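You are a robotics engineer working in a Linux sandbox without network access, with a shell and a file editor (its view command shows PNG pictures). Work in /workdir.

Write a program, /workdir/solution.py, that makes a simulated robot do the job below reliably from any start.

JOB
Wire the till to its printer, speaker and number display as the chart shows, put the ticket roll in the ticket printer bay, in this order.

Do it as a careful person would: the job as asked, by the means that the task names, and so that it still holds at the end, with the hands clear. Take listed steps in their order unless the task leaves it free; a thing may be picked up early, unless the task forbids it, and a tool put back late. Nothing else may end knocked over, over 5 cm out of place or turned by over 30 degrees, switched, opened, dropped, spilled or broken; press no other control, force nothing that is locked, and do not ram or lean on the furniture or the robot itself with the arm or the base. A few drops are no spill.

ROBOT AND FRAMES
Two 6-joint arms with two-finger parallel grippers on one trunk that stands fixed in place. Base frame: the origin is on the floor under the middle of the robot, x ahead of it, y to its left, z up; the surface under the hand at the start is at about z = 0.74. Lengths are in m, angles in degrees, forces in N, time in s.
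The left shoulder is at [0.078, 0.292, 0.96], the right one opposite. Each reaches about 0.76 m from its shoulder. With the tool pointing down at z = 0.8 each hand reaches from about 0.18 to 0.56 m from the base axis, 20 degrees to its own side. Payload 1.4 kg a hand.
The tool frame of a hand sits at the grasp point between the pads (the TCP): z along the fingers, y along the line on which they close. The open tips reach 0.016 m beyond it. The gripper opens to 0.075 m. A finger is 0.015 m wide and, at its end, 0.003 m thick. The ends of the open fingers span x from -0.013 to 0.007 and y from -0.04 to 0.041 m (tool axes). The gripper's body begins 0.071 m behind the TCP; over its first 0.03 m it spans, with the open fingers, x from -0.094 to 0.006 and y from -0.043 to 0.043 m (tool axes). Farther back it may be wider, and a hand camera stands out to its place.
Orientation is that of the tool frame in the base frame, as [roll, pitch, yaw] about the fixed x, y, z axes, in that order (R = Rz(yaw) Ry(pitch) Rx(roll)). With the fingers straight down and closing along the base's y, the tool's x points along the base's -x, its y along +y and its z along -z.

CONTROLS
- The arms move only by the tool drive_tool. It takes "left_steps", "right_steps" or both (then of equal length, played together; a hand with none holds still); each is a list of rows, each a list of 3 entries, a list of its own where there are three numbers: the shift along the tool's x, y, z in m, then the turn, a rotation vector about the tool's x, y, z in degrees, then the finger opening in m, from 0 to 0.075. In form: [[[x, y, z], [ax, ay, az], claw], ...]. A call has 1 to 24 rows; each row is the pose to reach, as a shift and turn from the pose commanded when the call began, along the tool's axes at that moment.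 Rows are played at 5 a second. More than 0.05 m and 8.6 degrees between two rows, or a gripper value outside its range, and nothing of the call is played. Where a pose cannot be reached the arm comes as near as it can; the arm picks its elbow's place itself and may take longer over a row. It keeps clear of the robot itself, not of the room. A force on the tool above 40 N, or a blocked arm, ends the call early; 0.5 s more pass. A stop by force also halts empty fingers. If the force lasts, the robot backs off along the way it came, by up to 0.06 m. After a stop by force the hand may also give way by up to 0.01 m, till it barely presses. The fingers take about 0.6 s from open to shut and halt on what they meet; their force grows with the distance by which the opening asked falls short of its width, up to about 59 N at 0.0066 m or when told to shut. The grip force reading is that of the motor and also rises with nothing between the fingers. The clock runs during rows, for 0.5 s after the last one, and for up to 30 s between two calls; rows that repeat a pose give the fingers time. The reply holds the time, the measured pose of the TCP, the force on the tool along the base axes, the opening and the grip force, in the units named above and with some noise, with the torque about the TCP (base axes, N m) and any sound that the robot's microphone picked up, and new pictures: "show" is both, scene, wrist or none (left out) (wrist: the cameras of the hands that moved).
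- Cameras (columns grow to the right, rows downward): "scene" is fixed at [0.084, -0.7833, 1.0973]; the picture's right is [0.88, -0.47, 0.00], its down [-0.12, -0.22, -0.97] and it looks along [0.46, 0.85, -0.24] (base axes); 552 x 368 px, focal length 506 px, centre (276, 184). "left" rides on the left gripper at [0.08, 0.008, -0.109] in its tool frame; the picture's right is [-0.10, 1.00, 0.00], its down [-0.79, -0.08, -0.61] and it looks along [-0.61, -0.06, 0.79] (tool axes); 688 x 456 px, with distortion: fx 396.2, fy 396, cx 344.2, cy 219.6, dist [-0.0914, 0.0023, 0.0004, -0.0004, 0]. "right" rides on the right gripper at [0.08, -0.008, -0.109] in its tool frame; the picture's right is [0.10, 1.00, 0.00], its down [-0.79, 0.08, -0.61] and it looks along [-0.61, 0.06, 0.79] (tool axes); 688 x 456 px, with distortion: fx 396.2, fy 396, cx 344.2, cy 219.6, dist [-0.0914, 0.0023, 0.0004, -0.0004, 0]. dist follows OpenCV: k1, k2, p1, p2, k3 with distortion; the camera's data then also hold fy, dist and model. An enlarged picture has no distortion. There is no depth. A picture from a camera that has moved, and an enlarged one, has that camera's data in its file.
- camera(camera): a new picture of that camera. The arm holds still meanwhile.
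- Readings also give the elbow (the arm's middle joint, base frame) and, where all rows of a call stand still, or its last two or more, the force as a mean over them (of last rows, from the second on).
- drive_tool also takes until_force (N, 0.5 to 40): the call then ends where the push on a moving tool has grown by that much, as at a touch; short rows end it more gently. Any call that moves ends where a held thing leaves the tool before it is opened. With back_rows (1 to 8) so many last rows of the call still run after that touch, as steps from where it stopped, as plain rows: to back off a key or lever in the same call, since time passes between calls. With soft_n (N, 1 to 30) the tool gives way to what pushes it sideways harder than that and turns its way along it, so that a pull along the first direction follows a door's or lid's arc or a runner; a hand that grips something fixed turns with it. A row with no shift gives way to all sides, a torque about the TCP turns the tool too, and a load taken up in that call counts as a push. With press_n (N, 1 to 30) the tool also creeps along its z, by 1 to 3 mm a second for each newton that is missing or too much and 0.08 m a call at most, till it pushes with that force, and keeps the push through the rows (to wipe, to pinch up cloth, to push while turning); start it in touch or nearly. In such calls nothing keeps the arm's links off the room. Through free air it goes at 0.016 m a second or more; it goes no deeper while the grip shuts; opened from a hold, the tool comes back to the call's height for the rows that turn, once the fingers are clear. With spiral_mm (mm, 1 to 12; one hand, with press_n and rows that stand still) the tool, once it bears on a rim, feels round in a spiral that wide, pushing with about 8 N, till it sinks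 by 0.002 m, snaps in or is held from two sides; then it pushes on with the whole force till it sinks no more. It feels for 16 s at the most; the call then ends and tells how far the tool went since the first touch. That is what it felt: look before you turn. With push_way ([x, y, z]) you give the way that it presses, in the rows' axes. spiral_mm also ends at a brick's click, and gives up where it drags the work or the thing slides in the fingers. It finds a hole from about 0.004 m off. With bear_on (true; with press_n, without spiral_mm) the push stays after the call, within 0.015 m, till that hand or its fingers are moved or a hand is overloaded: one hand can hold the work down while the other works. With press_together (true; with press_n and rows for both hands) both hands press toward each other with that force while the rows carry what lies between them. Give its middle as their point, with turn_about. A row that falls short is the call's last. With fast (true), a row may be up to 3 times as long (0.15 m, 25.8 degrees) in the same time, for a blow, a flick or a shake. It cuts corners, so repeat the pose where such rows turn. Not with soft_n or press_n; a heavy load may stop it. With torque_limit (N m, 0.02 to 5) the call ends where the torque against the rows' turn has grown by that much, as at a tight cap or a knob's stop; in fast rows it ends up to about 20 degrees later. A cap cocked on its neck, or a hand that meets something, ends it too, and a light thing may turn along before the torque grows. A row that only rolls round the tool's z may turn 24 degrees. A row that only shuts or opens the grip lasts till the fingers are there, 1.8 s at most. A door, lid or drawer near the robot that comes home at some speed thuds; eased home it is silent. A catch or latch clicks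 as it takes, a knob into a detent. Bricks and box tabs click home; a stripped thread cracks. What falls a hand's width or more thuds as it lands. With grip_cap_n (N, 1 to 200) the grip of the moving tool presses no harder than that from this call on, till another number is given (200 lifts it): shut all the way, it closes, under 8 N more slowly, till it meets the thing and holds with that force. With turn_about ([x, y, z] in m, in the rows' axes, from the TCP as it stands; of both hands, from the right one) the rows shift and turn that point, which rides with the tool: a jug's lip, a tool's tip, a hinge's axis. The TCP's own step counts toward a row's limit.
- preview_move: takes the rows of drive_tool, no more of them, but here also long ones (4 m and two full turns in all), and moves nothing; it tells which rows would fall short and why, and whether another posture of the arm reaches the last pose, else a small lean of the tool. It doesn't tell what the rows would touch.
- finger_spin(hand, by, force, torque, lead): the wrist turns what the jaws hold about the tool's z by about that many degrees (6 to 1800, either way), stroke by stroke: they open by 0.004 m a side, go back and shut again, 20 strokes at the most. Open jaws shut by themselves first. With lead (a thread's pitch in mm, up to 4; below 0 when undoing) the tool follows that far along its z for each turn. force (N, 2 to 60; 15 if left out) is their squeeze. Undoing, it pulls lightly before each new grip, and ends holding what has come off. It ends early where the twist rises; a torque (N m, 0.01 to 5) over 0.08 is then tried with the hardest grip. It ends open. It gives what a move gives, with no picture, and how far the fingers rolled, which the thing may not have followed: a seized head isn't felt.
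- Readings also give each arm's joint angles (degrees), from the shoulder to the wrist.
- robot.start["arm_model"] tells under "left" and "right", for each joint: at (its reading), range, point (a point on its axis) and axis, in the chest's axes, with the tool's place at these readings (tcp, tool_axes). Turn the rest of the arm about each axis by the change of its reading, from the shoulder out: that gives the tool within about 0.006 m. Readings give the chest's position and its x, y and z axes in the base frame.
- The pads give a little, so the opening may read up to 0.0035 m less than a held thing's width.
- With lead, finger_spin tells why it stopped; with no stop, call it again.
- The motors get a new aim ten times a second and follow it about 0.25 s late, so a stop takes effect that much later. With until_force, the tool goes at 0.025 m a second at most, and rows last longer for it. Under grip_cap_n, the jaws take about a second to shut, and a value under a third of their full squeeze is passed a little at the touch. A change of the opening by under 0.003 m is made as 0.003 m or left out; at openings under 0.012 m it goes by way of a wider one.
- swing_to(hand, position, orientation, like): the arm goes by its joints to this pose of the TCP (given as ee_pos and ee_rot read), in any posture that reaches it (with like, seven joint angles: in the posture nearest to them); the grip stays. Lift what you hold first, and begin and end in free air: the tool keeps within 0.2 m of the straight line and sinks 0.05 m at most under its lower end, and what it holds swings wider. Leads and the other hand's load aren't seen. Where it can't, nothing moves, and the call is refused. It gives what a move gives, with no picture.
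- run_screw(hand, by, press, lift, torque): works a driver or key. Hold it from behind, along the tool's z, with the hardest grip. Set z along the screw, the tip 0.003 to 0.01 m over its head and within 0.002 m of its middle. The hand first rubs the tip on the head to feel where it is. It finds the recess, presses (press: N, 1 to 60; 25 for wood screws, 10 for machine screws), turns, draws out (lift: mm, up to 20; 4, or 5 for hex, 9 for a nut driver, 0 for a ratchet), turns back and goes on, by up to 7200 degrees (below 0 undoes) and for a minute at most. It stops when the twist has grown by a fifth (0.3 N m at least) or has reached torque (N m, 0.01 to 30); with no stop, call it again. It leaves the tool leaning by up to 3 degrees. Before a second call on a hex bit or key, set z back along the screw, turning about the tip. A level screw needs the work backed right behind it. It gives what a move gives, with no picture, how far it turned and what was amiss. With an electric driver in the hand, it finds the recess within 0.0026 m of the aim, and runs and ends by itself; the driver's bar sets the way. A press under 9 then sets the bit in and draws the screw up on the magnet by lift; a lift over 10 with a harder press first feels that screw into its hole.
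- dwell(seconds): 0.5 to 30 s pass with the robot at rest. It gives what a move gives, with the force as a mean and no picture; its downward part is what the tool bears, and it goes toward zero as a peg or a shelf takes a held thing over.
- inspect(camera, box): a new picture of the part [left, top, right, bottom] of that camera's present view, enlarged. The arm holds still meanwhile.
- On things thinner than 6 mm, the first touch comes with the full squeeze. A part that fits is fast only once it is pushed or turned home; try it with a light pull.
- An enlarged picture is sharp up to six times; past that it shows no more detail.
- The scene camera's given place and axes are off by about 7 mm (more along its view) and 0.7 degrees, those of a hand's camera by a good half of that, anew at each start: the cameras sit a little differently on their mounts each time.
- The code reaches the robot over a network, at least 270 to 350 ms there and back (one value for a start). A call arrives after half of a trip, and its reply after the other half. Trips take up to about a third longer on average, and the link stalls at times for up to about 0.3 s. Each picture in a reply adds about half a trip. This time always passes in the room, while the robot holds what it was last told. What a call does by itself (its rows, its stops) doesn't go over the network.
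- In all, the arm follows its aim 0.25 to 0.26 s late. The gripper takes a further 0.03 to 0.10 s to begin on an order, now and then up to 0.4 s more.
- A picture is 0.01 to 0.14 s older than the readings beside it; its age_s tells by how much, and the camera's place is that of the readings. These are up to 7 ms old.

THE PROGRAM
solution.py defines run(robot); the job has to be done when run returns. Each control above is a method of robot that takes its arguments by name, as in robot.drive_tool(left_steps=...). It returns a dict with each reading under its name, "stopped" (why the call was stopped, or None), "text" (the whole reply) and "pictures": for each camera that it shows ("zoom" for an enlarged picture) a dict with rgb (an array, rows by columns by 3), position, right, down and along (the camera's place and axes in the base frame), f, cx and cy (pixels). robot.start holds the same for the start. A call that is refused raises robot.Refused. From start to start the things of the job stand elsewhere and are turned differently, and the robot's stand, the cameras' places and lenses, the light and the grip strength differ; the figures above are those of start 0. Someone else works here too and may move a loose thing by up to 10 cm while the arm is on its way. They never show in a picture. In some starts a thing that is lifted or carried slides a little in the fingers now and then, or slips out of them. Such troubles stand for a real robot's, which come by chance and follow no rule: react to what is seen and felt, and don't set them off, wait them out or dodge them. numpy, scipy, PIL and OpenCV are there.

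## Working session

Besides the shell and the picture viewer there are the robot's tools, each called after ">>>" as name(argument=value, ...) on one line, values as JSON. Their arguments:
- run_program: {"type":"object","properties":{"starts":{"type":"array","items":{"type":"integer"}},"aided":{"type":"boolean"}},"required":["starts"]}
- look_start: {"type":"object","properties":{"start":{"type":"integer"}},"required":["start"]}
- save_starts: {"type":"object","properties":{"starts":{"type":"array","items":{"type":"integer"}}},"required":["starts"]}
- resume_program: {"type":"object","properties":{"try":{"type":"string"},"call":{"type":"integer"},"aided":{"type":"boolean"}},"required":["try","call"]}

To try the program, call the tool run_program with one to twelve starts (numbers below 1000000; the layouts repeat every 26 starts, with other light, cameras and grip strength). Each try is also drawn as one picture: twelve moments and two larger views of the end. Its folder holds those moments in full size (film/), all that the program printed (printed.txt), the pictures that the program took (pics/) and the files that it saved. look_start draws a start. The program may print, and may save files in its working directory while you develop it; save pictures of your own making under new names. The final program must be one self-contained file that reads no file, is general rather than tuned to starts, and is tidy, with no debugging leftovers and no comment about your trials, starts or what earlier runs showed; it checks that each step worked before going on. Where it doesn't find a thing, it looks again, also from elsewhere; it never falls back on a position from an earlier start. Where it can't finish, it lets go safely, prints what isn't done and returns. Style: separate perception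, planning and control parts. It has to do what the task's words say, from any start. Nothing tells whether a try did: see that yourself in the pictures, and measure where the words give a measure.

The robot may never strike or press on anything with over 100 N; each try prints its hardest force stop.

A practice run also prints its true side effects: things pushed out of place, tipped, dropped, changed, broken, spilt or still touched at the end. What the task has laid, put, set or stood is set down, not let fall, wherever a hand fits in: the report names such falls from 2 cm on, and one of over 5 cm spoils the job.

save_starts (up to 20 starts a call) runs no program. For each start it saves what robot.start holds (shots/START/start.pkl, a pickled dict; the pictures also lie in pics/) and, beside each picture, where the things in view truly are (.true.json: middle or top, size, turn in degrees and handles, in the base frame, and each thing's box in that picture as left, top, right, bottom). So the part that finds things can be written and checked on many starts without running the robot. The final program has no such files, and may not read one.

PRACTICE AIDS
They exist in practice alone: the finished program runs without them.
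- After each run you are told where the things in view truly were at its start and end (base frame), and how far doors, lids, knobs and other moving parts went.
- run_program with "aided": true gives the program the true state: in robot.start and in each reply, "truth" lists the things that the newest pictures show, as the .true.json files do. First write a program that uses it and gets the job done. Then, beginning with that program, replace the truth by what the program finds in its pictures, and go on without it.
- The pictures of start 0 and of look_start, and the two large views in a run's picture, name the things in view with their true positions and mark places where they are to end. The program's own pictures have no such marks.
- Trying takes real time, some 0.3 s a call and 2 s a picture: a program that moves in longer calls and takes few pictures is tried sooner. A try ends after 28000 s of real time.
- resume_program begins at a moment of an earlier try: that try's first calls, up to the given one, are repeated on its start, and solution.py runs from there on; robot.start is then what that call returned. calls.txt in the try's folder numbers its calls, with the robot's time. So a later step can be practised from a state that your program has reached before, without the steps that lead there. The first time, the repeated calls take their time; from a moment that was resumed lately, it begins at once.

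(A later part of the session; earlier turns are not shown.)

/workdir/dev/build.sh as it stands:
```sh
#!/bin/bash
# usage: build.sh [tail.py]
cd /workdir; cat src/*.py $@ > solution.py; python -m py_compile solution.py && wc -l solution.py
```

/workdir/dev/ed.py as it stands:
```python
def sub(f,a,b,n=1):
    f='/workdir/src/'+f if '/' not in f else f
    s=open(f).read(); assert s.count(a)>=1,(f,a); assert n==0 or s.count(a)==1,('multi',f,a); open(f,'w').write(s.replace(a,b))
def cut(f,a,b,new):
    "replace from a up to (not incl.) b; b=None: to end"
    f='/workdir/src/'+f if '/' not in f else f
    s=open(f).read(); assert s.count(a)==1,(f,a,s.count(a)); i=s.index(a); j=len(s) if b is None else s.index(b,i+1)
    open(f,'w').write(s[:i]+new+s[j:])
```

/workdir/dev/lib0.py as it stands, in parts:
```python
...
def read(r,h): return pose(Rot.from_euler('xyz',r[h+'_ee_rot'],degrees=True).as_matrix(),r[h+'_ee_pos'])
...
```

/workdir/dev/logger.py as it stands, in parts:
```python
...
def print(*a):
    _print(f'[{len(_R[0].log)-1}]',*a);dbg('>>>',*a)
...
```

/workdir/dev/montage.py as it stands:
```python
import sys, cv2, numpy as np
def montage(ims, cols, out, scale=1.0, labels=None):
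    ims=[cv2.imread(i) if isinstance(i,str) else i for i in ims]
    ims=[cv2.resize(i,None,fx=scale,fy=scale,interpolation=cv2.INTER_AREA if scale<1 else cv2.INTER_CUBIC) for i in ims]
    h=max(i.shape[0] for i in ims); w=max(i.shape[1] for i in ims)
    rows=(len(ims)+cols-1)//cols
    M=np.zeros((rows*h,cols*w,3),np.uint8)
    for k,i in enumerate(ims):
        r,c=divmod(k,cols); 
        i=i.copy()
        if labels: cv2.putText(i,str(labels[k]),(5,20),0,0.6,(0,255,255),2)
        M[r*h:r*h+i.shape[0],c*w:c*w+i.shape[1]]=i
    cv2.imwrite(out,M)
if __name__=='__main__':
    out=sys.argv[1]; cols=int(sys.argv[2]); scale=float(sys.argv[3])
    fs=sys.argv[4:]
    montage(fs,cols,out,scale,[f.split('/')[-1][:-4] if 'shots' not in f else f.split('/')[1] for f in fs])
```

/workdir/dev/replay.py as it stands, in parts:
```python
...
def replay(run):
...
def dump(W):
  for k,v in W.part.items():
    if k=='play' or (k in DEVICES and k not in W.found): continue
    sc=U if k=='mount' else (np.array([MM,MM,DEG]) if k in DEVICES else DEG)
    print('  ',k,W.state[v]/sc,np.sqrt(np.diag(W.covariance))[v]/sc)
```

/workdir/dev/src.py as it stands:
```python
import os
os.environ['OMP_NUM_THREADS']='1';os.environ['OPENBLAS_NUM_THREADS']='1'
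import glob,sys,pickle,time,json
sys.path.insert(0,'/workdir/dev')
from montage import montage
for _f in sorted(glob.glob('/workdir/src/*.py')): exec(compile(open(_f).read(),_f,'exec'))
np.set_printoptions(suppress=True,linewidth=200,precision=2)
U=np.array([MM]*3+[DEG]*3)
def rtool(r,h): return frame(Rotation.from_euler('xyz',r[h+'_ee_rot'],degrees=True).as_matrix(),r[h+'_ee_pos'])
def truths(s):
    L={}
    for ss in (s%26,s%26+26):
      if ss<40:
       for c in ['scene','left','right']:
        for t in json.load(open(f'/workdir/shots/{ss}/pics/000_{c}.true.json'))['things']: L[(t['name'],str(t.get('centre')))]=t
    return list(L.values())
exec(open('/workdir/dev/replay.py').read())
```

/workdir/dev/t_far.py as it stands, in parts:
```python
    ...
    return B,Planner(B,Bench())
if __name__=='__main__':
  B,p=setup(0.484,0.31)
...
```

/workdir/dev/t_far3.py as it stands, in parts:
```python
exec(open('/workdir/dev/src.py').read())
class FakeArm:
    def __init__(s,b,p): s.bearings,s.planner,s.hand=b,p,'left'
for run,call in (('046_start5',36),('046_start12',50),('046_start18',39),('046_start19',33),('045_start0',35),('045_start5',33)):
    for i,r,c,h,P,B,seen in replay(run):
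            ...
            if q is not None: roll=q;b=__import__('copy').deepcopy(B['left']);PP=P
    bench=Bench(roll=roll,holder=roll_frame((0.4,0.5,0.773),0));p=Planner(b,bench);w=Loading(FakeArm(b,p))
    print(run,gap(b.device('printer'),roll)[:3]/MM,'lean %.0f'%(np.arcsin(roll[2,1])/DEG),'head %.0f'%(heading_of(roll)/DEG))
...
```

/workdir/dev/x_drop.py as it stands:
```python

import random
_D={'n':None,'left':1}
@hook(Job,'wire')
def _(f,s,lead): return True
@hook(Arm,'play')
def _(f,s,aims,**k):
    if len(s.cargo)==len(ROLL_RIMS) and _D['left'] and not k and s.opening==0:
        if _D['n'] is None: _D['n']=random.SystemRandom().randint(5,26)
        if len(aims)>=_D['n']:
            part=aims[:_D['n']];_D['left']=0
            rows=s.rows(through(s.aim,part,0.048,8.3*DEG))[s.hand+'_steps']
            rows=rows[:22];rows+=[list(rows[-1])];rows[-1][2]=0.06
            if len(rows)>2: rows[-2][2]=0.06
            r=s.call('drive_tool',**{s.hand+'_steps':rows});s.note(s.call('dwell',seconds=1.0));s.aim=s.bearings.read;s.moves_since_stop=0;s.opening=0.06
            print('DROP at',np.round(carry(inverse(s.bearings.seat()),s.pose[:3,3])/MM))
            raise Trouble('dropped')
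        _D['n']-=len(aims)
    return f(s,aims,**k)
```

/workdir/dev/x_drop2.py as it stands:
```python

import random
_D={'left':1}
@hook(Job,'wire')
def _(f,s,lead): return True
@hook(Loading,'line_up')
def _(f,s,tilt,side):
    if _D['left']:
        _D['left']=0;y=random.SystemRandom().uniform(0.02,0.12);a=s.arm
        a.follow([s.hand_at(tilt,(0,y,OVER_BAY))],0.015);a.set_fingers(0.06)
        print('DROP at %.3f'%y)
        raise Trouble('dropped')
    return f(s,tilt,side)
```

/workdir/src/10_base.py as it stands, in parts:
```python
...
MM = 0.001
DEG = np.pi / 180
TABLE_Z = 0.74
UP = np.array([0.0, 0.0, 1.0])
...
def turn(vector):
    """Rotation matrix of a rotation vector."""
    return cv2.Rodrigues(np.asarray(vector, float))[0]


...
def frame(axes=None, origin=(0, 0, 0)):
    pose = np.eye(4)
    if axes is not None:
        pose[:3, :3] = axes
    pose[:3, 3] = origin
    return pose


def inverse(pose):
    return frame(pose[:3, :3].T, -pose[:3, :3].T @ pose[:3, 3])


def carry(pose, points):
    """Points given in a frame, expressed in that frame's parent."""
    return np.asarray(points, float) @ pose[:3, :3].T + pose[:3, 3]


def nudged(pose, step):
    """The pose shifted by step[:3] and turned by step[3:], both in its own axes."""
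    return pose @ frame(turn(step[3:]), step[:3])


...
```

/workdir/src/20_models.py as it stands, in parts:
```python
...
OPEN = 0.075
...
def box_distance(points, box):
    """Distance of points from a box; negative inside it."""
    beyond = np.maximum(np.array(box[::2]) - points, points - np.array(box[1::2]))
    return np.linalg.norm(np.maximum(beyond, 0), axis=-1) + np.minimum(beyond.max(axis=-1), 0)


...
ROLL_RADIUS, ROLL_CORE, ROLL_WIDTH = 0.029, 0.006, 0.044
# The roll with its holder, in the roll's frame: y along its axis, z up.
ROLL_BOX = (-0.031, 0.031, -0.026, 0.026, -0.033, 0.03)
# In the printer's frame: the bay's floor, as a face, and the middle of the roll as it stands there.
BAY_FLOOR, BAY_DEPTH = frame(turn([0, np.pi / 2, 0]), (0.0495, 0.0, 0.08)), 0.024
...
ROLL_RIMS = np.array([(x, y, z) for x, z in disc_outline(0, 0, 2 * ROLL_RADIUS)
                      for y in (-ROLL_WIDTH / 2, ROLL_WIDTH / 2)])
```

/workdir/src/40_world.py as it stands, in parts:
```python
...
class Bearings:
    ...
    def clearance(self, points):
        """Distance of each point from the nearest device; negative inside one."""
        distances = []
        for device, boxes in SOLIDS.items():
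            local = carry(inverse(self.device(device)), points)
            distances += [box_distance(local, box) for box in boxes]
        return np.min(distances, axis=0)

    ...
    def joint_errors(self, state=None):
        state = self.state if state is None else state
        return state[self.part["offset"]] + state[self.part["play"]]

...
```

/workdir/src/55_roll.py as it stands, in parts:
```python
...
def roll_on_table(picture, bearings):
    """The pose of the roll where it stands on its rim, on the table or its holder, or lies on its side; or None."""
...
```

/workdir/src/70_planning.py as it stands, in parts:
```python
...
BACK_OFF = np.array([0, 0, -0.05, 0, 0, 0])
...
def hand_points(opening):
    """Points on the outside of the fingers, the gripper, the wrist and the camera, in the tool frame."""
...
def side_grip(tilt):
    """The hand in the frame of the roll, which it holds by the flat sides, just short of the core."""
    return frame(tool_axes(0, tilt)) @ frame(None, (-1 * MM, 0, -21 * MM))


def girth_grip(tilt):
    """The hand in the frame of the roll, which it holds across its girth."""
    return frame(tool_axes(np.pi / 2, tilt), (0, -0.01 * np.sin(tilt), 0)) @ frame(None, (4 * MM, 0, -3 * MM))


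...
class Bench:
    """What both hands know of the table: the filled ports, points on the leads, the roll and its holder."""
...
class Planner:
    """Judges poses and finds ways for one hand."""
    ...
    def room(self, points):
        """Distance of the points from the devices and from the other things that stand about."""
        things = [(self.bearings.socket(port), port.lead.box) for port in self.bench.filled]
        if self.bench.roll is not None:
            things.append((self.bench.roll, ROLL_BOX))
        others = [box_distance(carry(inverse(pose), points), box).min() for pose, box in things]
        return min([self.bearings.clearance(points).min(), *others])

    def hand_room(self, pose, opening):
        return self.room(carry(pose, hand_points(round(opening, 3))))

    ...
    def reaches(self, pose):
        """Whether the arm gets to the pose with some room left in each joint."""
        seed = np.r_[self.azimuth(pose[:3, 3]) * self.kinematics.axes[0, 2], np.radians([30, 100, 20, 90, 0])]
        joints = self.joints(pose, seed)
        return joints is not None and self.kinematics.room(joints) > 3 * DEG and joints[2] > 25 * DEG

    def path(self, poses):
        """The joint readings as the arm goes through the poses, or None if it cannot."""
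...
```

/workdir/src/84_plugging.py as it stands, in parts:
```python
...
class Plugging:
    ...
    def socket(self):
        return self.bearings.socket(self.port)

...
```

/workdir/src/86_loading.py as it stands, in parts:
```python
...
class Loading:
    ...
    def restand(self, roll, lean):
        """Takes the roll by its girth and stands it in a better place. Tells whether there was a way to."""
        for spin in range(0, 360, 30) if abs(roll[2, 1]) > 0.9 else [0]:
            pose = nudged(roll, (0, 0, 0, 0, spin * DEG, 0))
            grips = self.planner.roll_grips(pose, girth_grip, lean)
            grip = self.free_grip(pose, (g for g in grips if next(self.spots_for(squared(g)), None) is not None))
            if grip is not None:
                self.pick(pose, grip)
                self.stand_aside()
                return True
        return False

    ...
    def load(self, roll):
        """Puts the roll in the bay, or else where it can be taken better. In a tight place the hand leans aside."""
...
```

```bash
cd /workdir && cat > dev/t_far4.py <<'E'
exec(open('/workdir/dev/src.py').read())
import copy
f='/workdir/dev/far.pkl'
if not os.path.exists(f):
  C=[]
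  for run,call in (('046_start5',36),('046_start12',50),('046_start18',39),('046_start19',33),('045_start0',35),('045_start5',33)):
    for i,r,c,h,P,B,seen in replay(run):
        if i>call: break
        if c=='left' and i>call-5:
            q=roll_on_table(P,B['left'])
            if q is not None: roll=q;b=copy.deepcopy(B['left'])
    C.append((run,roll,b))
  pickle.dump(C,open(f,'wb'))
C=pickle.load(open(f,'rb'))
def why(p,pose,w=OPEN):
    low=(carry(pose,hand_points(w))[:,2].min()-TABLE_Z)/MM;room=p.hand_room(pose,w)/MM
    return '%3.0f/%3.0f/%s%s'%(low,room,'R' if p.reaches(pose) else '-','R' if p.reaches(nudged(pose,BACK_OFF)) else '-')
if __name__=='__main__':
  for run,roll,b in (C[3],C[4]):
    p=Planner(b,Bench());print(run,b.joint_errors()/DEG)
    for w in (OPEN,0.06):
      for lean in (12,20,28,36):
        row=[]
        for t in (20,35,50):
            g=side_grip(t*DEG);g=frame(turn(lean*DEG*np.cross(roll[2,:3],g[:3,1])))@g;row.append(why(p,roll@g,w))
        print(w,lean,row)
    for ht in (0,np.pi):
      for lean in (-28,-20,-12,12,20,28):
        row=[]
        for t in (-25,-10,5,20,35):
            g=frame(turn(UP*ht))@girth_grip(t*DEG);g=frame(turn(lean*DEG*np.cross(roll[2,:3],g[:3,1])))@g;row.append(why(p,roll@g))
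        if any('R' in r for r in row): print('girth',round(ht),lean,row)
E
python dev/t_far4.py
```

```text
046_start19 [-0.    0.08  0.17  3.   -0.35 -2.78]
0.075 12 [' 27/ -6/RR', ' 25/ -8/RR', ' 24/ -6/RR']
0.075 20 [' 21/  3/RR', ' 20/ -1/RR', ' 18/ -3/RR']
0.075 28 [' 16/  9/RR', ' 15/  8/RR', ' 13/  4/RR']
0.075 36 [' 11/ 12/RR', ' 10/ 12/RR', '  8/ 11/RR']
0.06 12 [' 28/ -1/RR', ' 27/ -3/RR', ' 25/ -3/RR']
0.06 20 [' 24/ 10/RR', ' 22/  6/RR', ' 21/  4/RR']
0.06 28 [' 19/ 16/RR', ' 18/ 15/RR', ' 17/ 11/RR']
0.06 36 [' 15/ 18/RR', ' 14/ 18/RR', ' 13/ 17/RR']
girth 0 12 [' 12/ 33/R-', ' 11/ 33/RR', ' 10/ 16/RR', '  9/-13/RR', '  8/-24/RR']
girth 0 20 ['  7/ 33/RR', '  6/ 30/RR', '  5/ 10/RR', '  4/-14/RR', '  3/-24/RR']
girth 0 28 ['  3/ 33/RR', '  2/ 28/RR', '  1/  9/RR', ' -1/-12/RR', ' -1/-24/RR']
girth 3 -28 ['  3/-42/RR', '  2/-24/RR', '  1/-10/RR', ' -1/  6/RR', ' -1/ 25/R-']
girth 3 -20 ['  7/-38/RR', '  6/-26/RR', '  5/-11/RR', '  4/  5/RR', '  3/ 22/R-']
girth 3 -12 [' 12/-35/RR', ' 11/-30/RR', ' 10/-12/RR', '  9/  4/RR', '  8/ 15/R-']
045_start0 [-0.07  0.04  0.17  1.88 -0.69  0.29]
0.075 12 [' 25/-12/RR', ' 24/-13/RR', ' 22/-12/RR']
0.075 20 [' 20/ -3/RR', ' 18/ -6/RR', ' 17/ -7/RR']
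0.075 28 [' 14/  3/RR', ' 13/  3/RR', ' 11/ -2/RR']
0.075 36 ['  9/  7/R-', '  8/  6/RR', '  7/  5/RR']
0.06 12 [' 27/ -4/RR', ' 25/ -6/RR', ' 24/ -5/RR']
0.06 20 [' 22/  4/RR', ' 21/  0/RR', ' 19/ -2/RR']
0.06 28 [' 18/ 10/RR', ' 16/  9/RR', ' 15/  5/RR']
0.06 36 [' 14/ 13/R-', ' 12/ 12/RR', ' 11/ 11/RR']
girth 0 12 [' 10/ 28/R-', '  9/ 28/RR', '  8/ 14/RR', '  7/-14/RR', '  6/-19/RR']
girth 0 20 ['  5/ 28/RR', '  4/ 28/RR', '  4/  8/RR', '  2/-14/RR', '  2/-18/RR']
girth 0 28 ['  1/ 28/RR', ' -0/ 26/RR', ' -1/  7/RR', ' -2/-14/RR', ' -3/-19/RR']
girth 3 -28 ['  1/-41/RR', ' -0/-26/RR', ' -1/-12/RR', ' -2/  1/RR', ' -3/ 20/--']
girth 3 -20 ['  5/-37/RR', '  4/-28/RR', '  4/-13/RR', '  2/  1/RR', '  2/ 18/R-']
girth 3 -12 [' 10/-33/RR', '  9/-31/RR', '  8/-16/RR', '  7/ -0/RR', '  6/ 10/R-']
```

```bash
cd /workdir && grep -n "ROLL_BOX" src/*.py && python - <<'E'
exec(open('dev/ed.py').read())
sub('src/20_models.py','''# The roll with its holder, in the roll's frame: y along its axis, z up.
ROLL_BOX = (-0.031, 0.031, -0.026, 0.026, -0.033, 0.03)
''','')
sub('src/20_models.py','''                      for y in (-ROLL_WIDTH / 2, ROLL_WIDTH / 2)])
''','''                      for y in (-ROLL_WIDTH / 2, ROLL_WIDTH / 2)])


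def roll_distance(points):
    """Distance of points from the roll, in its frame: y along its axis, z up."""
    x, y, z = points.T
    return box_distance(np.c_[np.hypot(x, z), y], (-ROLL_RADIUS, ROLL_RADIUS, -ROLL_WIDTH / 2, ROLL_WIDTH / 2))
''')
cut('src/70_planning.py','        things = [(self.bearings.socket(port)','    def hand_room(','''        others = [box_distance(carry(inverse(self.bearings.socket(port)), points), port.lead.box)
                  for port in self.bench.filled]
        if self.bench.roll is not None:
            others.append(roll_distance(carry(inverse(self.bench.roll), points)))
        return np.min([self.bearings.clearance(points), *others])

''')
s=open('dev/t_far3.py').read()
a=s.index("for run,call in");b=s.index("    bench=Bench")
open('dev/t_far3.py','w').write(s[:a]+"for run,roll,b in pickle.load(open('/workdir/dev/far.pkl','rb')):\n"+s[b:])
E
python dev/t_far3.py
```

```text
src/20_models.py:183:ROLL_BOX = (-0.031, 0.031, -0.026, 0.026, -0.033, 0.03)
src/70_planning.py:102:            things.append((self.bench.roll, ROLL_BOX))
046_start5 [ 45.19 112.69  29.25] lean 0 head -1
   0 ['side 0/0']
   12 ['side 5/5', 'girth@0 2, routed 2, spots 2']
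   -12 ['side 0/0']
   22 ['side 4/4']
   -22 ['side 0/0']
046_start12 [49.3  82.41 22.88] lean 90 head 32
   0 ['side 0/0']
   12 ['side 0/0', 'girth@150 2, routed 2, spots 1']
   -12 ['side 0/0']
   22 ['side 0/0']
   -22 ['side 0/0']
046_start18 [ 46.5  108.75  22.57] lean 89 head 98
   0 ['side 0/0', 'girth@90 2, routed 2, spots 1']
   12 ['side 0/0', 'girth@90 2, routed 2, spots 1']
   -12 ['side 0/0']
   22 ['side 0/0']
   -22 ['side 0/0']
046_start19 [46.35 95.79 31.93] lean 0 head 1
   0 ['side 0/0']
   12 ['side 0/0', 'girth@0 2, routed 2, spots 2']
   -12 ['side 0/0']
   22 ['side 1/1']
   -22 ['side 0/0']
045_start0 [47.74 89.99 30.3 ] lean 0 head 0
   0 ['side 0/0']
   12 ['side 0/0', 'girth@0 2, routed 2, spots 2']
   -12 ['side 0/0']
   22 ['side 0/0']
   -22 ['side 0/0']
045_start5 [40.14 91.86 29.21] lean 0 head -5
   0 ['side 0/0']
   12 ['side 0/0', 'girth@0 2, routed 2, spots 2']
   -12 ['side 0/0']
   22 ['side 0/0']
   -22 ['side 0/0']
```

```bash
cd /workdir && sed -i 's/range(0, 360, 30) if abs/range(0, 360, 20) if abs/' src/86_loading.py && sed -i 's/uniform(0.02,0.12)/uniform(0.055,0.115)/' dev/x_drop2.py && dev/build.sh dev/logger.py dev/x_drop2.py
```

```text
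2505 solution.py
```

>>> run_program(starts=[0,1,5,6,9,11,12,18,19,23], aided=true)

```text
start 0: the program ran to its end; ended at 102 s after 63 calls; force stops 0; side effects: none; picture: runs/047_start0/film.png
truly, at the start (base frame, m): blue lead middle [0.355, 0.242, 0.743]; blue plug middle [0.43, 0.139, 0.746], turned -102.0 degrees; blue plug middle [0.465, 0.305, 0.746], turned -102.0 degrees; green lead middle [0.318, -0.036, 0.744]; green plug middle [0.416, -0.01, 0.746], turned -115.0 degrees; green plug middle [0.361, -0.127, 0.746], turned -114.0 degrees; red lead middle [0.335, -0.114, 0.743]; red plug middle [0.448, 0.067, 0.746], turned -86.0 degrees; red plug middle [0.48, -0.275, 0.746], turned -87.0 degrees; ticket roll middle [0.442, 0.464, 0.773], turned -27.0 degrees; roll holder middle [0.442, 0.464, 0.745], turned -27.0 degrees
truly, at the end (base frame, m): blue lead middle [0.355, 0.242, 0.743]; blue plug middle [0.43, 0.139, 0.746], turned -102.0 degrees; blue plug middle [0.465, 0.305, 0.746], turned -102.0 degrees; green lead middle [0.318, -0.036, 0.744]; green plug middle [0.416, -0.01, 0.746], turned -115.0 degrees; green plug middle [0.361, -0.127, 0.746], turned -114.0 degrees; red lead middle [0.335, -0.114, 0.743]; red plug middle [0.448, 0.067, 0.746], turned -86.0 degrees; red plug middle [0.48, -0.275, 0.746], turned -87.0 degrees; ticket roll middle [0.588, 0.312, 0.849], turned -89.0 degrees; ticket printer bay top [0.584, 0.31, 0.82], turned -90.0 degrees; roll holder middle [0.443, 0.463, 0.745], turned -27.0 degrees
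[28] DROP at 0.088
[28] Trying again, as dropped.
[63] The job is done.
[63] real time 160 cpu 17

start 1: the program ran to its end; ended at 186 s after 108 calls; force stops 0; side effects: none; picture: runs/047_start1/film.png
truly, at the start (base frame, m): blue lead middle [0.395, 0.258, 0.743]; blue plug middle [0.465, 0.151, 0.746], turned -105.0 degrees; blue plug middle [0.509, 0.316, 0.746], turned -105.0 degrees; green lead middle [0.353, -0.106, 0.743]; green plug middle [0.425, -0.034, 0.746], turned -85.0 degrees; green plug middle [0.437, -0.163, 0.746], turned -85.0 degrees; red lead middle [0.213, -0.141, 0.72]; red plug middle [0.344, 0.022, 0.746], turned -94.0 degrees; red plug middle [0.322, -0.321, 0.747], turned -93.0 degrees; ticket roll middle [0.495, 0.435, 0.773], turned 15.0 degrees; ticket printer bay top [0.584, 0.21, 0.82], turned -90.0 degrees; roll holder middle [0.495, 0.435, 0.745], turned 15.0 degrees
truly, at the end (base frame, m): blue lead middle [0.395, 0.258, 0.743]; blue plug middle [0.465, 0.151, 0.746], turned -105.0 degrees; blue plug middle [0.509, 0.316, 0.746], turned -105.0 degrees; green lead middle [0.353, -0.106, 0.743]; green plug middle [0.425, -0.034, 0.746], turned -85.0 degrees; green plug middle [0.437, -0.163, 0.746], turned -85.0 degrees; red lead middle [0.213, -0.141, 0.72]; red plug middle [0.344, 0.022, 0.746], turned -94.0 degrees; red plug middle [0.322, -0.321, 0.747], turned -93.0 degrees; ticket roll middle [0.589, 0.211, 0.849], turned 90.0 degrees; ticket printer bay top [0.584, 0.21, 0.82], turned -90.0 degrees; roll holder middle [0.494, 0.435, 0.745], turned 15.0 degrees
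[30] DROP at 0.068
[30] Trying again, as dropped.
[53] Trying again, as the fingers did not close on the roll.
[108] The job is done.
[108] real time 267 cpu 25

start 5: the program ran to its end; ended at 135 s after 84 calls; force stops 1, the hardest at 40 N; side effects: ticket roll was dropped, not set down; ticket roll was let fall 7 cm into its place; picture: runs/047_start5/film.png
truly, at the start (base frame, m): blue lead middle [0.363, 0.193, 0.743]; blue plug middle [0.484, 0.153, 0.746], turned -66.0 degrees; blue plug middle [0.416, 0.309, 0.746], turned -66.0 degrees; green lead middle [0.363, 0.006, 0.743]; green plug middle [0.458, 0.041, 0.746], turned -110.0 degrees; green plug middle [0.415, -0.081, 0.746], turned -110.0 degrees; red lead middle [0.229, -0.079, 0.731]; red plug middle [0.341, 0.103, 0.746], turned -86.0 degrees; red plug middle [0.366, -0.241, 0.746], turned -86.0 degrees; ticket roll middle [0.437, 0.485, 0.773], turned 52.0 degrees; ticket printer bay top [0.584, 0.36, 0.82], turned -90.0 degrees; roll holder middle [0.437, 0.485, 0.745], turned 52.0 degrees
truly, at the end (base frame, m): blue lead middle [0.363, 0.193, 0.743]; blue plug middle [0.484, 0.153, 0.746], turned -66.0 degrees; blue plug middle [0.416, 0.309, 0.746], turned -66.0 degrees; green lead middle [0.363, 0.006, 0.743]; green plug middle [0.458, 0.041, 0.746], turned -110.0 degrees; green plug middle [0.415, -0.081, 0.746], turned -110.0 degrees; red lead middle [0.229, -0.079, 0.731]; red plug middle [0.341, 0.103, 0.746], turned -86.0 degrees; red plug middle [0.366, -0.241, 0.746], turned -86.0 degrees; ticket roll middle [0.584, 0.444, 0.762], turned -90.0 degrees; ticket printer bay top [0.584, 0.36, 0.82], turned -90.0 degrees; roll holder middle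 [0.437, 0.484, 0.745], turned 52.0 degrees
[28] DROP at 0.057
[28] Trying again, as dropped.
[42] Trying again, as the left hand cannot take the roll.
[48] Trying again, as the left hand cannot take the roll.
[63] Trying again, as the left arm did not get there: stopped in row 3 (left hand): the force on the tool passed its limit at 40 N (the readings are from after the stop); the commanded pose is now the measured one.
[63] Going on, though the left arm cannot reach.
[73] Trying again, as the left hand cannot take the roll.
[82] Trying again, as the left hand cannot take the roll.
[84] Not done: putting the roll in the bay.
[84] real time 199 cpu 27

start 6: the program ran to its end; ended at 134 s after 84 calls; force stops 0; side effects: none; picture: runs/047_start6/film.png
truly, at the start (base frame, m): blue lead middle [0.358, 0.087, 0.743]; blue plug middle [0.419, -0.025, 0.746], turned -110.0 degrees; blue plug middle [0.476, 0.135, 0.746], turned -110.0 degrees; green lead middle [0.336, -0.154, 0.743]; green plug middle [0.436, -0.137, 0.746], turned -121.0 degrees; green plug middle [0.369, -0.249, 0.746], turned -121.0 degrees; red lead middle [0.302, -0.231, 0.742]; red plug middle [0.452, -0.078, 0.746], turned -98.0 degrees; red plug middle [0.406, -0.42, 0.746], turned -98.0 degrees; ticket roll middle [0.489, 0.343, 0.773], turned 85.0 degrees; roll holder middle [0.49, 0.343, 0.745], turned 85.0 degrees
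truly, at the end (base frame, m): blue lead middle [0.358, 0.087, 0.743]; blue plug middle [0.419, -0.025, 0.746], turned -110.0 degrees; blue plug middle [0.476, 0.135, 0.746], turned -110.0 degrees; green lead middle [0.336, -0.154, 0.743]; green plug middle [0.436, -0.137, 0.746], turned -121.0 degrees; green plug middle [0.369, -0.249, 0.746], turned -121.0 degrees; red lead middle [0.302, -0.231, 0.742]; red plug middle [0.452, -0.078, 0.746], turned -98.0 degrees; red plug middle [0.406, -0.42, 0.746], turned -98.0 degrees; ticket roll middle [0.588, 0.209, 0.849], turned 90.0 degrees; ticket printer bay top [0.584, 0.21, 0.82], turned -90.0 degrees; roll holder middle [0.49, 0.343, 0.745], turned 85.0 degrees
[28] DROP at 0.101
[28] Trying again, as dropped.
[84] The job is done.
[84] real time 206 cpu 19

start 9: the program ran to its end; ended at 196 s after 115 calls; force stops 0; side effects: none; picture: runs/047_start9/film.png
truly, at the start (base frame, m): blue lead middle [0.356, 0.072, 0.743]; blue plug middle [0.471, 0.017, 0.746], turned -74.0 degrees; blue plug middle [0.424, 0.18, 0.746], turned -74.0 degrees; green lead middle [0.363, -0.203, 0.743]; green plug middle [0.43, -0.128, 0.746], turned -82.0 degrees; green plug middle [0.449, -0.257, 0.746], turned -82.0 degrees; red lead middle [0.299, -0.21, 0.742]; red plug middle [0.411, -0.026, 0.746], turned -85.0 degrees; red plug middle [0.443, -0.369, 0.746], turned -85.0 degrees; ticket roll middle [0.449, 0.293, 0.773], turned 7.0 degrees; ticket printer bay top [0.584, 0.21, 0.82], turned -90.0 degrees; roll holder middle [0.449, 0.293, 0.745], turned 7.0 degrees; cream till middle [0.684, -0.037, 0.808], turned -87.0 degrees
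truly, at the end (base frame, m): green lead middle [0.363, -0.203, 0.743]; green plug middle [0.43, -0.128, 0.746], turned -82.0 degrees; green plug middle [0.449, -0.257, 0.746], turned -82.0 degrees; red lead middle [0.299, -0.21, 0.742]; red plug middle [0.443, -0.369, 0.746], turned -85.0 degrees; ticket roll middle [0.588, 0.21, 0.849], turned -90.0 degrees; ticket printer bay top [0.584, 0.21, 0.82], turned -90.0 degrees
[30] DROP at 0.065
[30] Trying again, as dropped.
[53] Trying again, as the fingers did not close on the roll.
[115] The job is done.
[115] real time 289 cpu 30

start 11: the program ran to its end; ended at 82 s after 51 calls; force stops 0; side effects: ticket rest was pushed out of place; ticket roll was dropped, not set down; ticket roll was let fall 11 cm into its place; picture: runs/047_start11/film.png
truly, at the start (base frame, m): blue lead middle [0.341, 0.206, 0.743]; blue plug middle [0.453, 0.144, 0.746], turned -77.0 degrees; blue plug middle [0.415, 0.31, 0.746], turned -77.0 degrees; green lead middle [0.343, -0.042, 0.743]; green plug middle [0.4, 0.042, 0.746], turned -74.0 degrees; green plug middle [0.436, -0.083, 0.746], turned -74.0 degrees; red lead middle [0.291, -0.051, 0.743]; red plug middle [0.386, 0.144, 0.747], turned -78.0 degrees; red plug middle [0.448, -0.198, 0.746], turned -80.0 degrees; ticket roll middle [0.554, 0.474, 0.773], turned -10.0 degrees; ticket printer bay top [0.584, 0.36, 0.82], turned -90.0 degrees; roll holder middle [0.554, 0.474, 0.745], turned -10.0 degrees; cream till middle [0.676, 0.109, 0.808], turned -88.0 degrees
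truly, at the end (base frame, m): blue lead middle [0.341, 0.206, 0.743]; blue plug middle [0.453, 0.144, 0.746], turned -77.0 degrees; blue plug middle [0.415, 0.31, 0.746], turned -77.0 degrees; green lead middle [0.343, -0.042, 0.743]; green plug middle [0.4, 0.042, 0.746], turned -74.0 degrees; green plug middle [0.436, -0.083, 0.746], turned -74.0 degrees; red lead middle [0.291, -0.051, 0.743]; red plug middle [0.386, 0.144, 0.747], turned -78.0 degrees; red plug middle [0.448, -0.198, 0.746], turned -80.0 degrees; ticket roll middle [0.636, 0.441, 0.769], turned -98.0 degrees; ticket printer bay top [0.584, 0.36, 0.82], turned -90.0 degrees; roll holder middle [0.425, 0.492, 0.745], turned -147.0 degrees
[28] DROP at 0.085
[28] Trying again, as dropped.
[33] Trying again, as the left hand cannot take the roll.
[36] Trying again, as the left hand cannot take the roll.
[40] Trying again, as the left hand cannot take the roll.
[44] Trying again, as the left hand cannot take the roll.
[48] Trying again, as the left hand cannot take the roll.
[51] Not done: putting the roll in the bay.
[51] real time 114 cpu 16

start 12: the program ran to its end; ended at 153 s after 93 calls; force stops 0; side effects: none; picture: runs/047_start12/film.png
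truly, at the start (base frame, m): blue lead middle [0.378, 0.068, 0.743]; blue plug middle [0.469, -0.023, 0.746], turned -93.0 degrees; blue plug middle [0.478, 0.147, 0.746], turned -93.0 degrees; green lead middle [0.319, -0.267, 0.743]; green plug middle [0.401, -0.207, 0.746], turned -94.0 degrees; green plug middle [0.392, -0.337, 0.746], turned -94.0 degrees; red lead middle [0.251, -0.271, 0.739]; red plug middle [0.358, -0.084, 0.746], turned -83.0 degrees; red plug middle [0.399, -0.427, 0.746], turned -83.0 degrees; ticket roll middle [0.411, 0.349, 0.773], turned -29.0 degrees; ticket printer bay top [0.584, 0.11, 0.82], turned -90.0 degrees; roll holder middle [0.411, 0.349, 0.745], turned -29.0 degrees
truly, at the end (base frame, m): blue lead middle [0.378, 0.068, 0.743]; blue plug middle [0.469, -0.023, 0.746], turned -93.0 degrees; blue plug middle [0.478, 0.147, 0.746], turned -93.0 degrees; green lead middle [0.319, -0.267, 0.743]; green plug middle [0.401, -0.207, 0.746], turned -94.0 degrees; green plug middle [0.392, -0.337, 0.746], turned -94.0 degrees; red lead middle [0.251, -0.271, 0.739]; red plug middle [0.358, -0.084, 0.746], turned -83.0 degrees; red plug middle [0.399, -0.427, 0.746], turned -83.0 degrees; ticket roll middle [0.588, 0.11, 0.849], turned -90.0 degrees; ticket printer bay top [0.584, 0.11, 0.82], turned -90.0 degrees; roll holder middle [0.41, 0.349, 0.745], turned -28.0 degrees
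[36] DROP at 0.099
[36] Trying again, as dropped.
[93] The job is done.
[93] real time 226 cpu 22

start 18: the program ran to its end; ended at 151 s after 92 calls; force stops 0; side effects: none; picture: runs/047_start18/film.png
truly, at the start (base frame, m): blue lead middle [0.324, 0.074, 0.743]; blue plug middle [0.418, -0.013, 0.746], turned -91.0 degrees; blue plug middle [0.422, 0.157, 0.746], turned -91.0 degrees; green lead middle [0.297, -0.176, 0.743]; green plug middle [0.366, -0.102, 0.746], turned -82.0 degrees; green plug middle [0.383, -0.231, 0.746], turned -82.0 degrees; red lead middle [0.304, -0.236, 0.742]; red plug middle [0.42, -0.055, 0.746], turned -86.0 degrees; red plug middle [0.444, -0.399, 0.746], turned -86.0 degrees; ticket roll middle [0.533, 0.474, 0.773], turned 26.0 degrees; ticket printer bay top [0.584, 0.21, 0.82], turned -90.0 degrees
truly, at the end (base frame, m): blue lead middle [0.324, 0.074, 0.743]; blue plug middle [0.418, -0.013, 0.746], turned -91.0 degrees; blue plug middle [0.422, 0.157, 0.746], turned -91.0 degrees; green lead middle [0.297, -0.176, 0.743]; green plug middle [0.366, -0.102, 0.746], turned -82.0 degrees; green plug middle [0.383, -0.231, 0.746], turned -82.0 degrees; red lead middle [0.304, -0.236, 0.742]; red plug middle [0.42, -0.055, 0.746], turned -86.0 degrees; red plug middle [0.444, -0.399, 0.746], turned -86.0 degrees; ticket roll middle [0.585, 0.211, 0.849], turned -90.0 degrees; ticket printer bay top [0.584, 0.21, 0.82], turned -90.0 degrees; roll holder middle [0.533, 0.473, 0.745], turned 26.0 degrees
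[30] DROP at 0.101
[30] Trying again, as dropped.
[39] Trying again, as the roll is not before the fingers.
[39] Going on, though the left arm cannot reach.
[92] The job is done.
[92] real time 218 cpu 21

start 19: the program ran to its end; ended at 122 s after 73 calls; force stops 0; side effects: ticket roll was dropped, not set down; ticket roll was let fall 10 cm into its place; picture: runs/047_start19/film.png
truly, at the start (base frame, m): blue lead middle [0.36, 0.221, 0.743]; blue plug middle [0.397, 0.099, 0.746], turned -122.0 degrees; blue plug middle [0.486, 0.243, 0.746], turned -122.0 degrees; green lead middle [0.314, -0.049, 0.743]; green plug middle [0.396, 0.01, 0.746], turned -94.0 degrees; green plug middle [0.386, -0.12, 0.746], turned -94.0 degrees; red lead middle [0.256, -0.131, 0.74]; red plug middle [0.378, 0.046, 0.746], turned -88.0 degrees; red plug middle [0.391, -0.299, 0.746], turned -88.0 degrees; ticket roll middle [0.38, 0.4, 0.773], turned 80.0 degrees; ticket printer bay top [0.584, 0.31, 0.82], turned -90.0 degrees; roll holder middle [0.381, 0.4, 0.745], turned 80.0 degrees
truly, at the end (base frame, m): blue lead middle [0.36, 0.221, 0.743]; blue plug middle [0.397, 0.099, 0.746], turned -122.0 degrees; blue plug middle [0.486, 0.243, 0.746], turned -122.0 degrees; green lead middle [0.314, -0.049, 0.743]; green plug middle [0.396, 0.01, 0.746], turned -94.0 degrees; green plug middle [0.386, -0.12, 0.746], turned -94.0 degrees; red lead middle [0.256, -0.131, 0.74]; red plug middle [0.378, 0.046, 0.746], turned -88.0 degrees; red plug middle [0.391, -0.299, 0.746], turned -88.0 degrees; ticket roll middle [0.569, 0.388, 0.769], turned 88.0 degrees; ticket printer bay top [0.584, 0.31, 0.82], turned -90.0 degrees; roll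 holder middle [0.38, 0.4, 0.745], turned 80.0 degrees
[28] DROP at 0.077
[28] Trying again, as dropped.
[39] Trying again, as the roll is not before the fingers.
[39] Going on, though the left arm cannot reach.
[47] Trying again, as the roll is not before the fingers.
[47] Going on, though the left arm cannot reach.
[54] Trying again, as the roll is not before the fingers.
[62] Trying again, as the roll is not before the fingers.
[70] Trying again, as the roll is not before the fingers.
[73] Not done: putting the roll in the bay.
[73] real time 172 cpu 18

start 23: the program ran to its end; ended at 170 s after 102 calls; force stops 0; side effects: none; picture: runs/047_start23/film.png
truly, at the start (base frame, m): blue lead middle [0.364, 0.031, 0.743]; blue plug middle [0.401, -0.091, 0.746], turned -121.0 degrees; blue plug middle [0.49, 0.054, 0.746], turned -122.0 degrees; green lead middle [0.323, -0.259, 0.743]; green plug middle [0.414, -0.207, 0.746], turned -102.0 degrees; green plug middle [0.386, -0.334, 0.746], turned -102.0 degrees; red lead middle [0.284, -0.4, 0.742]; red plug middle [0.341, -0.193, 0.746], turned -69.0 degrees; red plug middle [0.467, -0.514, 0.746], turned -69.0 degrees; ticket roll middle [0.362, 0.329, 0.773], turned -65.0 degrees; ticket printer bay top [0.584, 0.11, 0.82], turned -90.0 degrees; roll holder middle [0.362, 0.328, 0.745], turned -65.0 degrees; cream till middle [0.703, -0.164, 0.808], turned -93.0 degrees
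truly, at the end (base frame, m): blue lead middle [0.364, 0.031, 0.743]; blue plug middle [0.401, -0.091, 0.746], turned -121.0 degrees; blue plug middle [0.49, 0.054, 0.746], turned -122.0 degrees; green lead middle [0.323, -0.259, 0.743]; green plug middle [0.414, -0.207, 0.746], turned -102.0 degrees; green plug middle [0.386, -0.334, 0.746], turned -102.0 degrees; red lead middle [0.284, -0.4, 0.742]; red plug middle [0.341, -0.193, 0.746], turned -69.0 degrees; red plug middle [0.467, -0.514, 0.746], turned -69.0 degrees; ticket roll middle [0.587, 0.111, 0.849], turned 90.0 degrees; ticket printer bay top [0.584, 0.11, 0.82], turned -90.0 degrees; roll holder middle [0.362, 0.328, 0.745], turned -65.0 degrees
[36] DROP at 0.058
[36] Trying again, as dropped.
[102] The job is done.
[102] real time 248 cpu 24
```

```bash
cd /workdir; ls; ls keep; wc -l src/*.py; cat dev/build.sh; ls runs 2>/dev/null | tail; ls -d try* 2>/dev/null | tail
```

```text
__pycache__
dev
keep
pics
runs
shots
solution.py
src
start0
final_041.py
src_024
src_028
src_030
src_031
src_032
src_033
src_035
src_040
v022.py
   148 src/10_base.py
   192 src/20_models.py
    47 src/25_plugs.py
   138 src/30_camera.py
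   291 src/40_world.py
   264 src/50_outlines.py
   166 src/55_roll.py
   258 src/70_planning.py
   217 src/80_control.py
   317 src/84_plugging.py
   155 src/86_loading.py
   149 src/90_job.py
  2342 total
#!/bin/bash
# usage: build.sh [tail.py]
cd /workdir; cat src/*.py $@ > solution.py; python -m py_compile solution.py && wc -l solution.py
047_start1
047_start11
047_start12
047_start18
047_start19
047_start23
047_start5
047_start6
047_start9
tmp_1028
```

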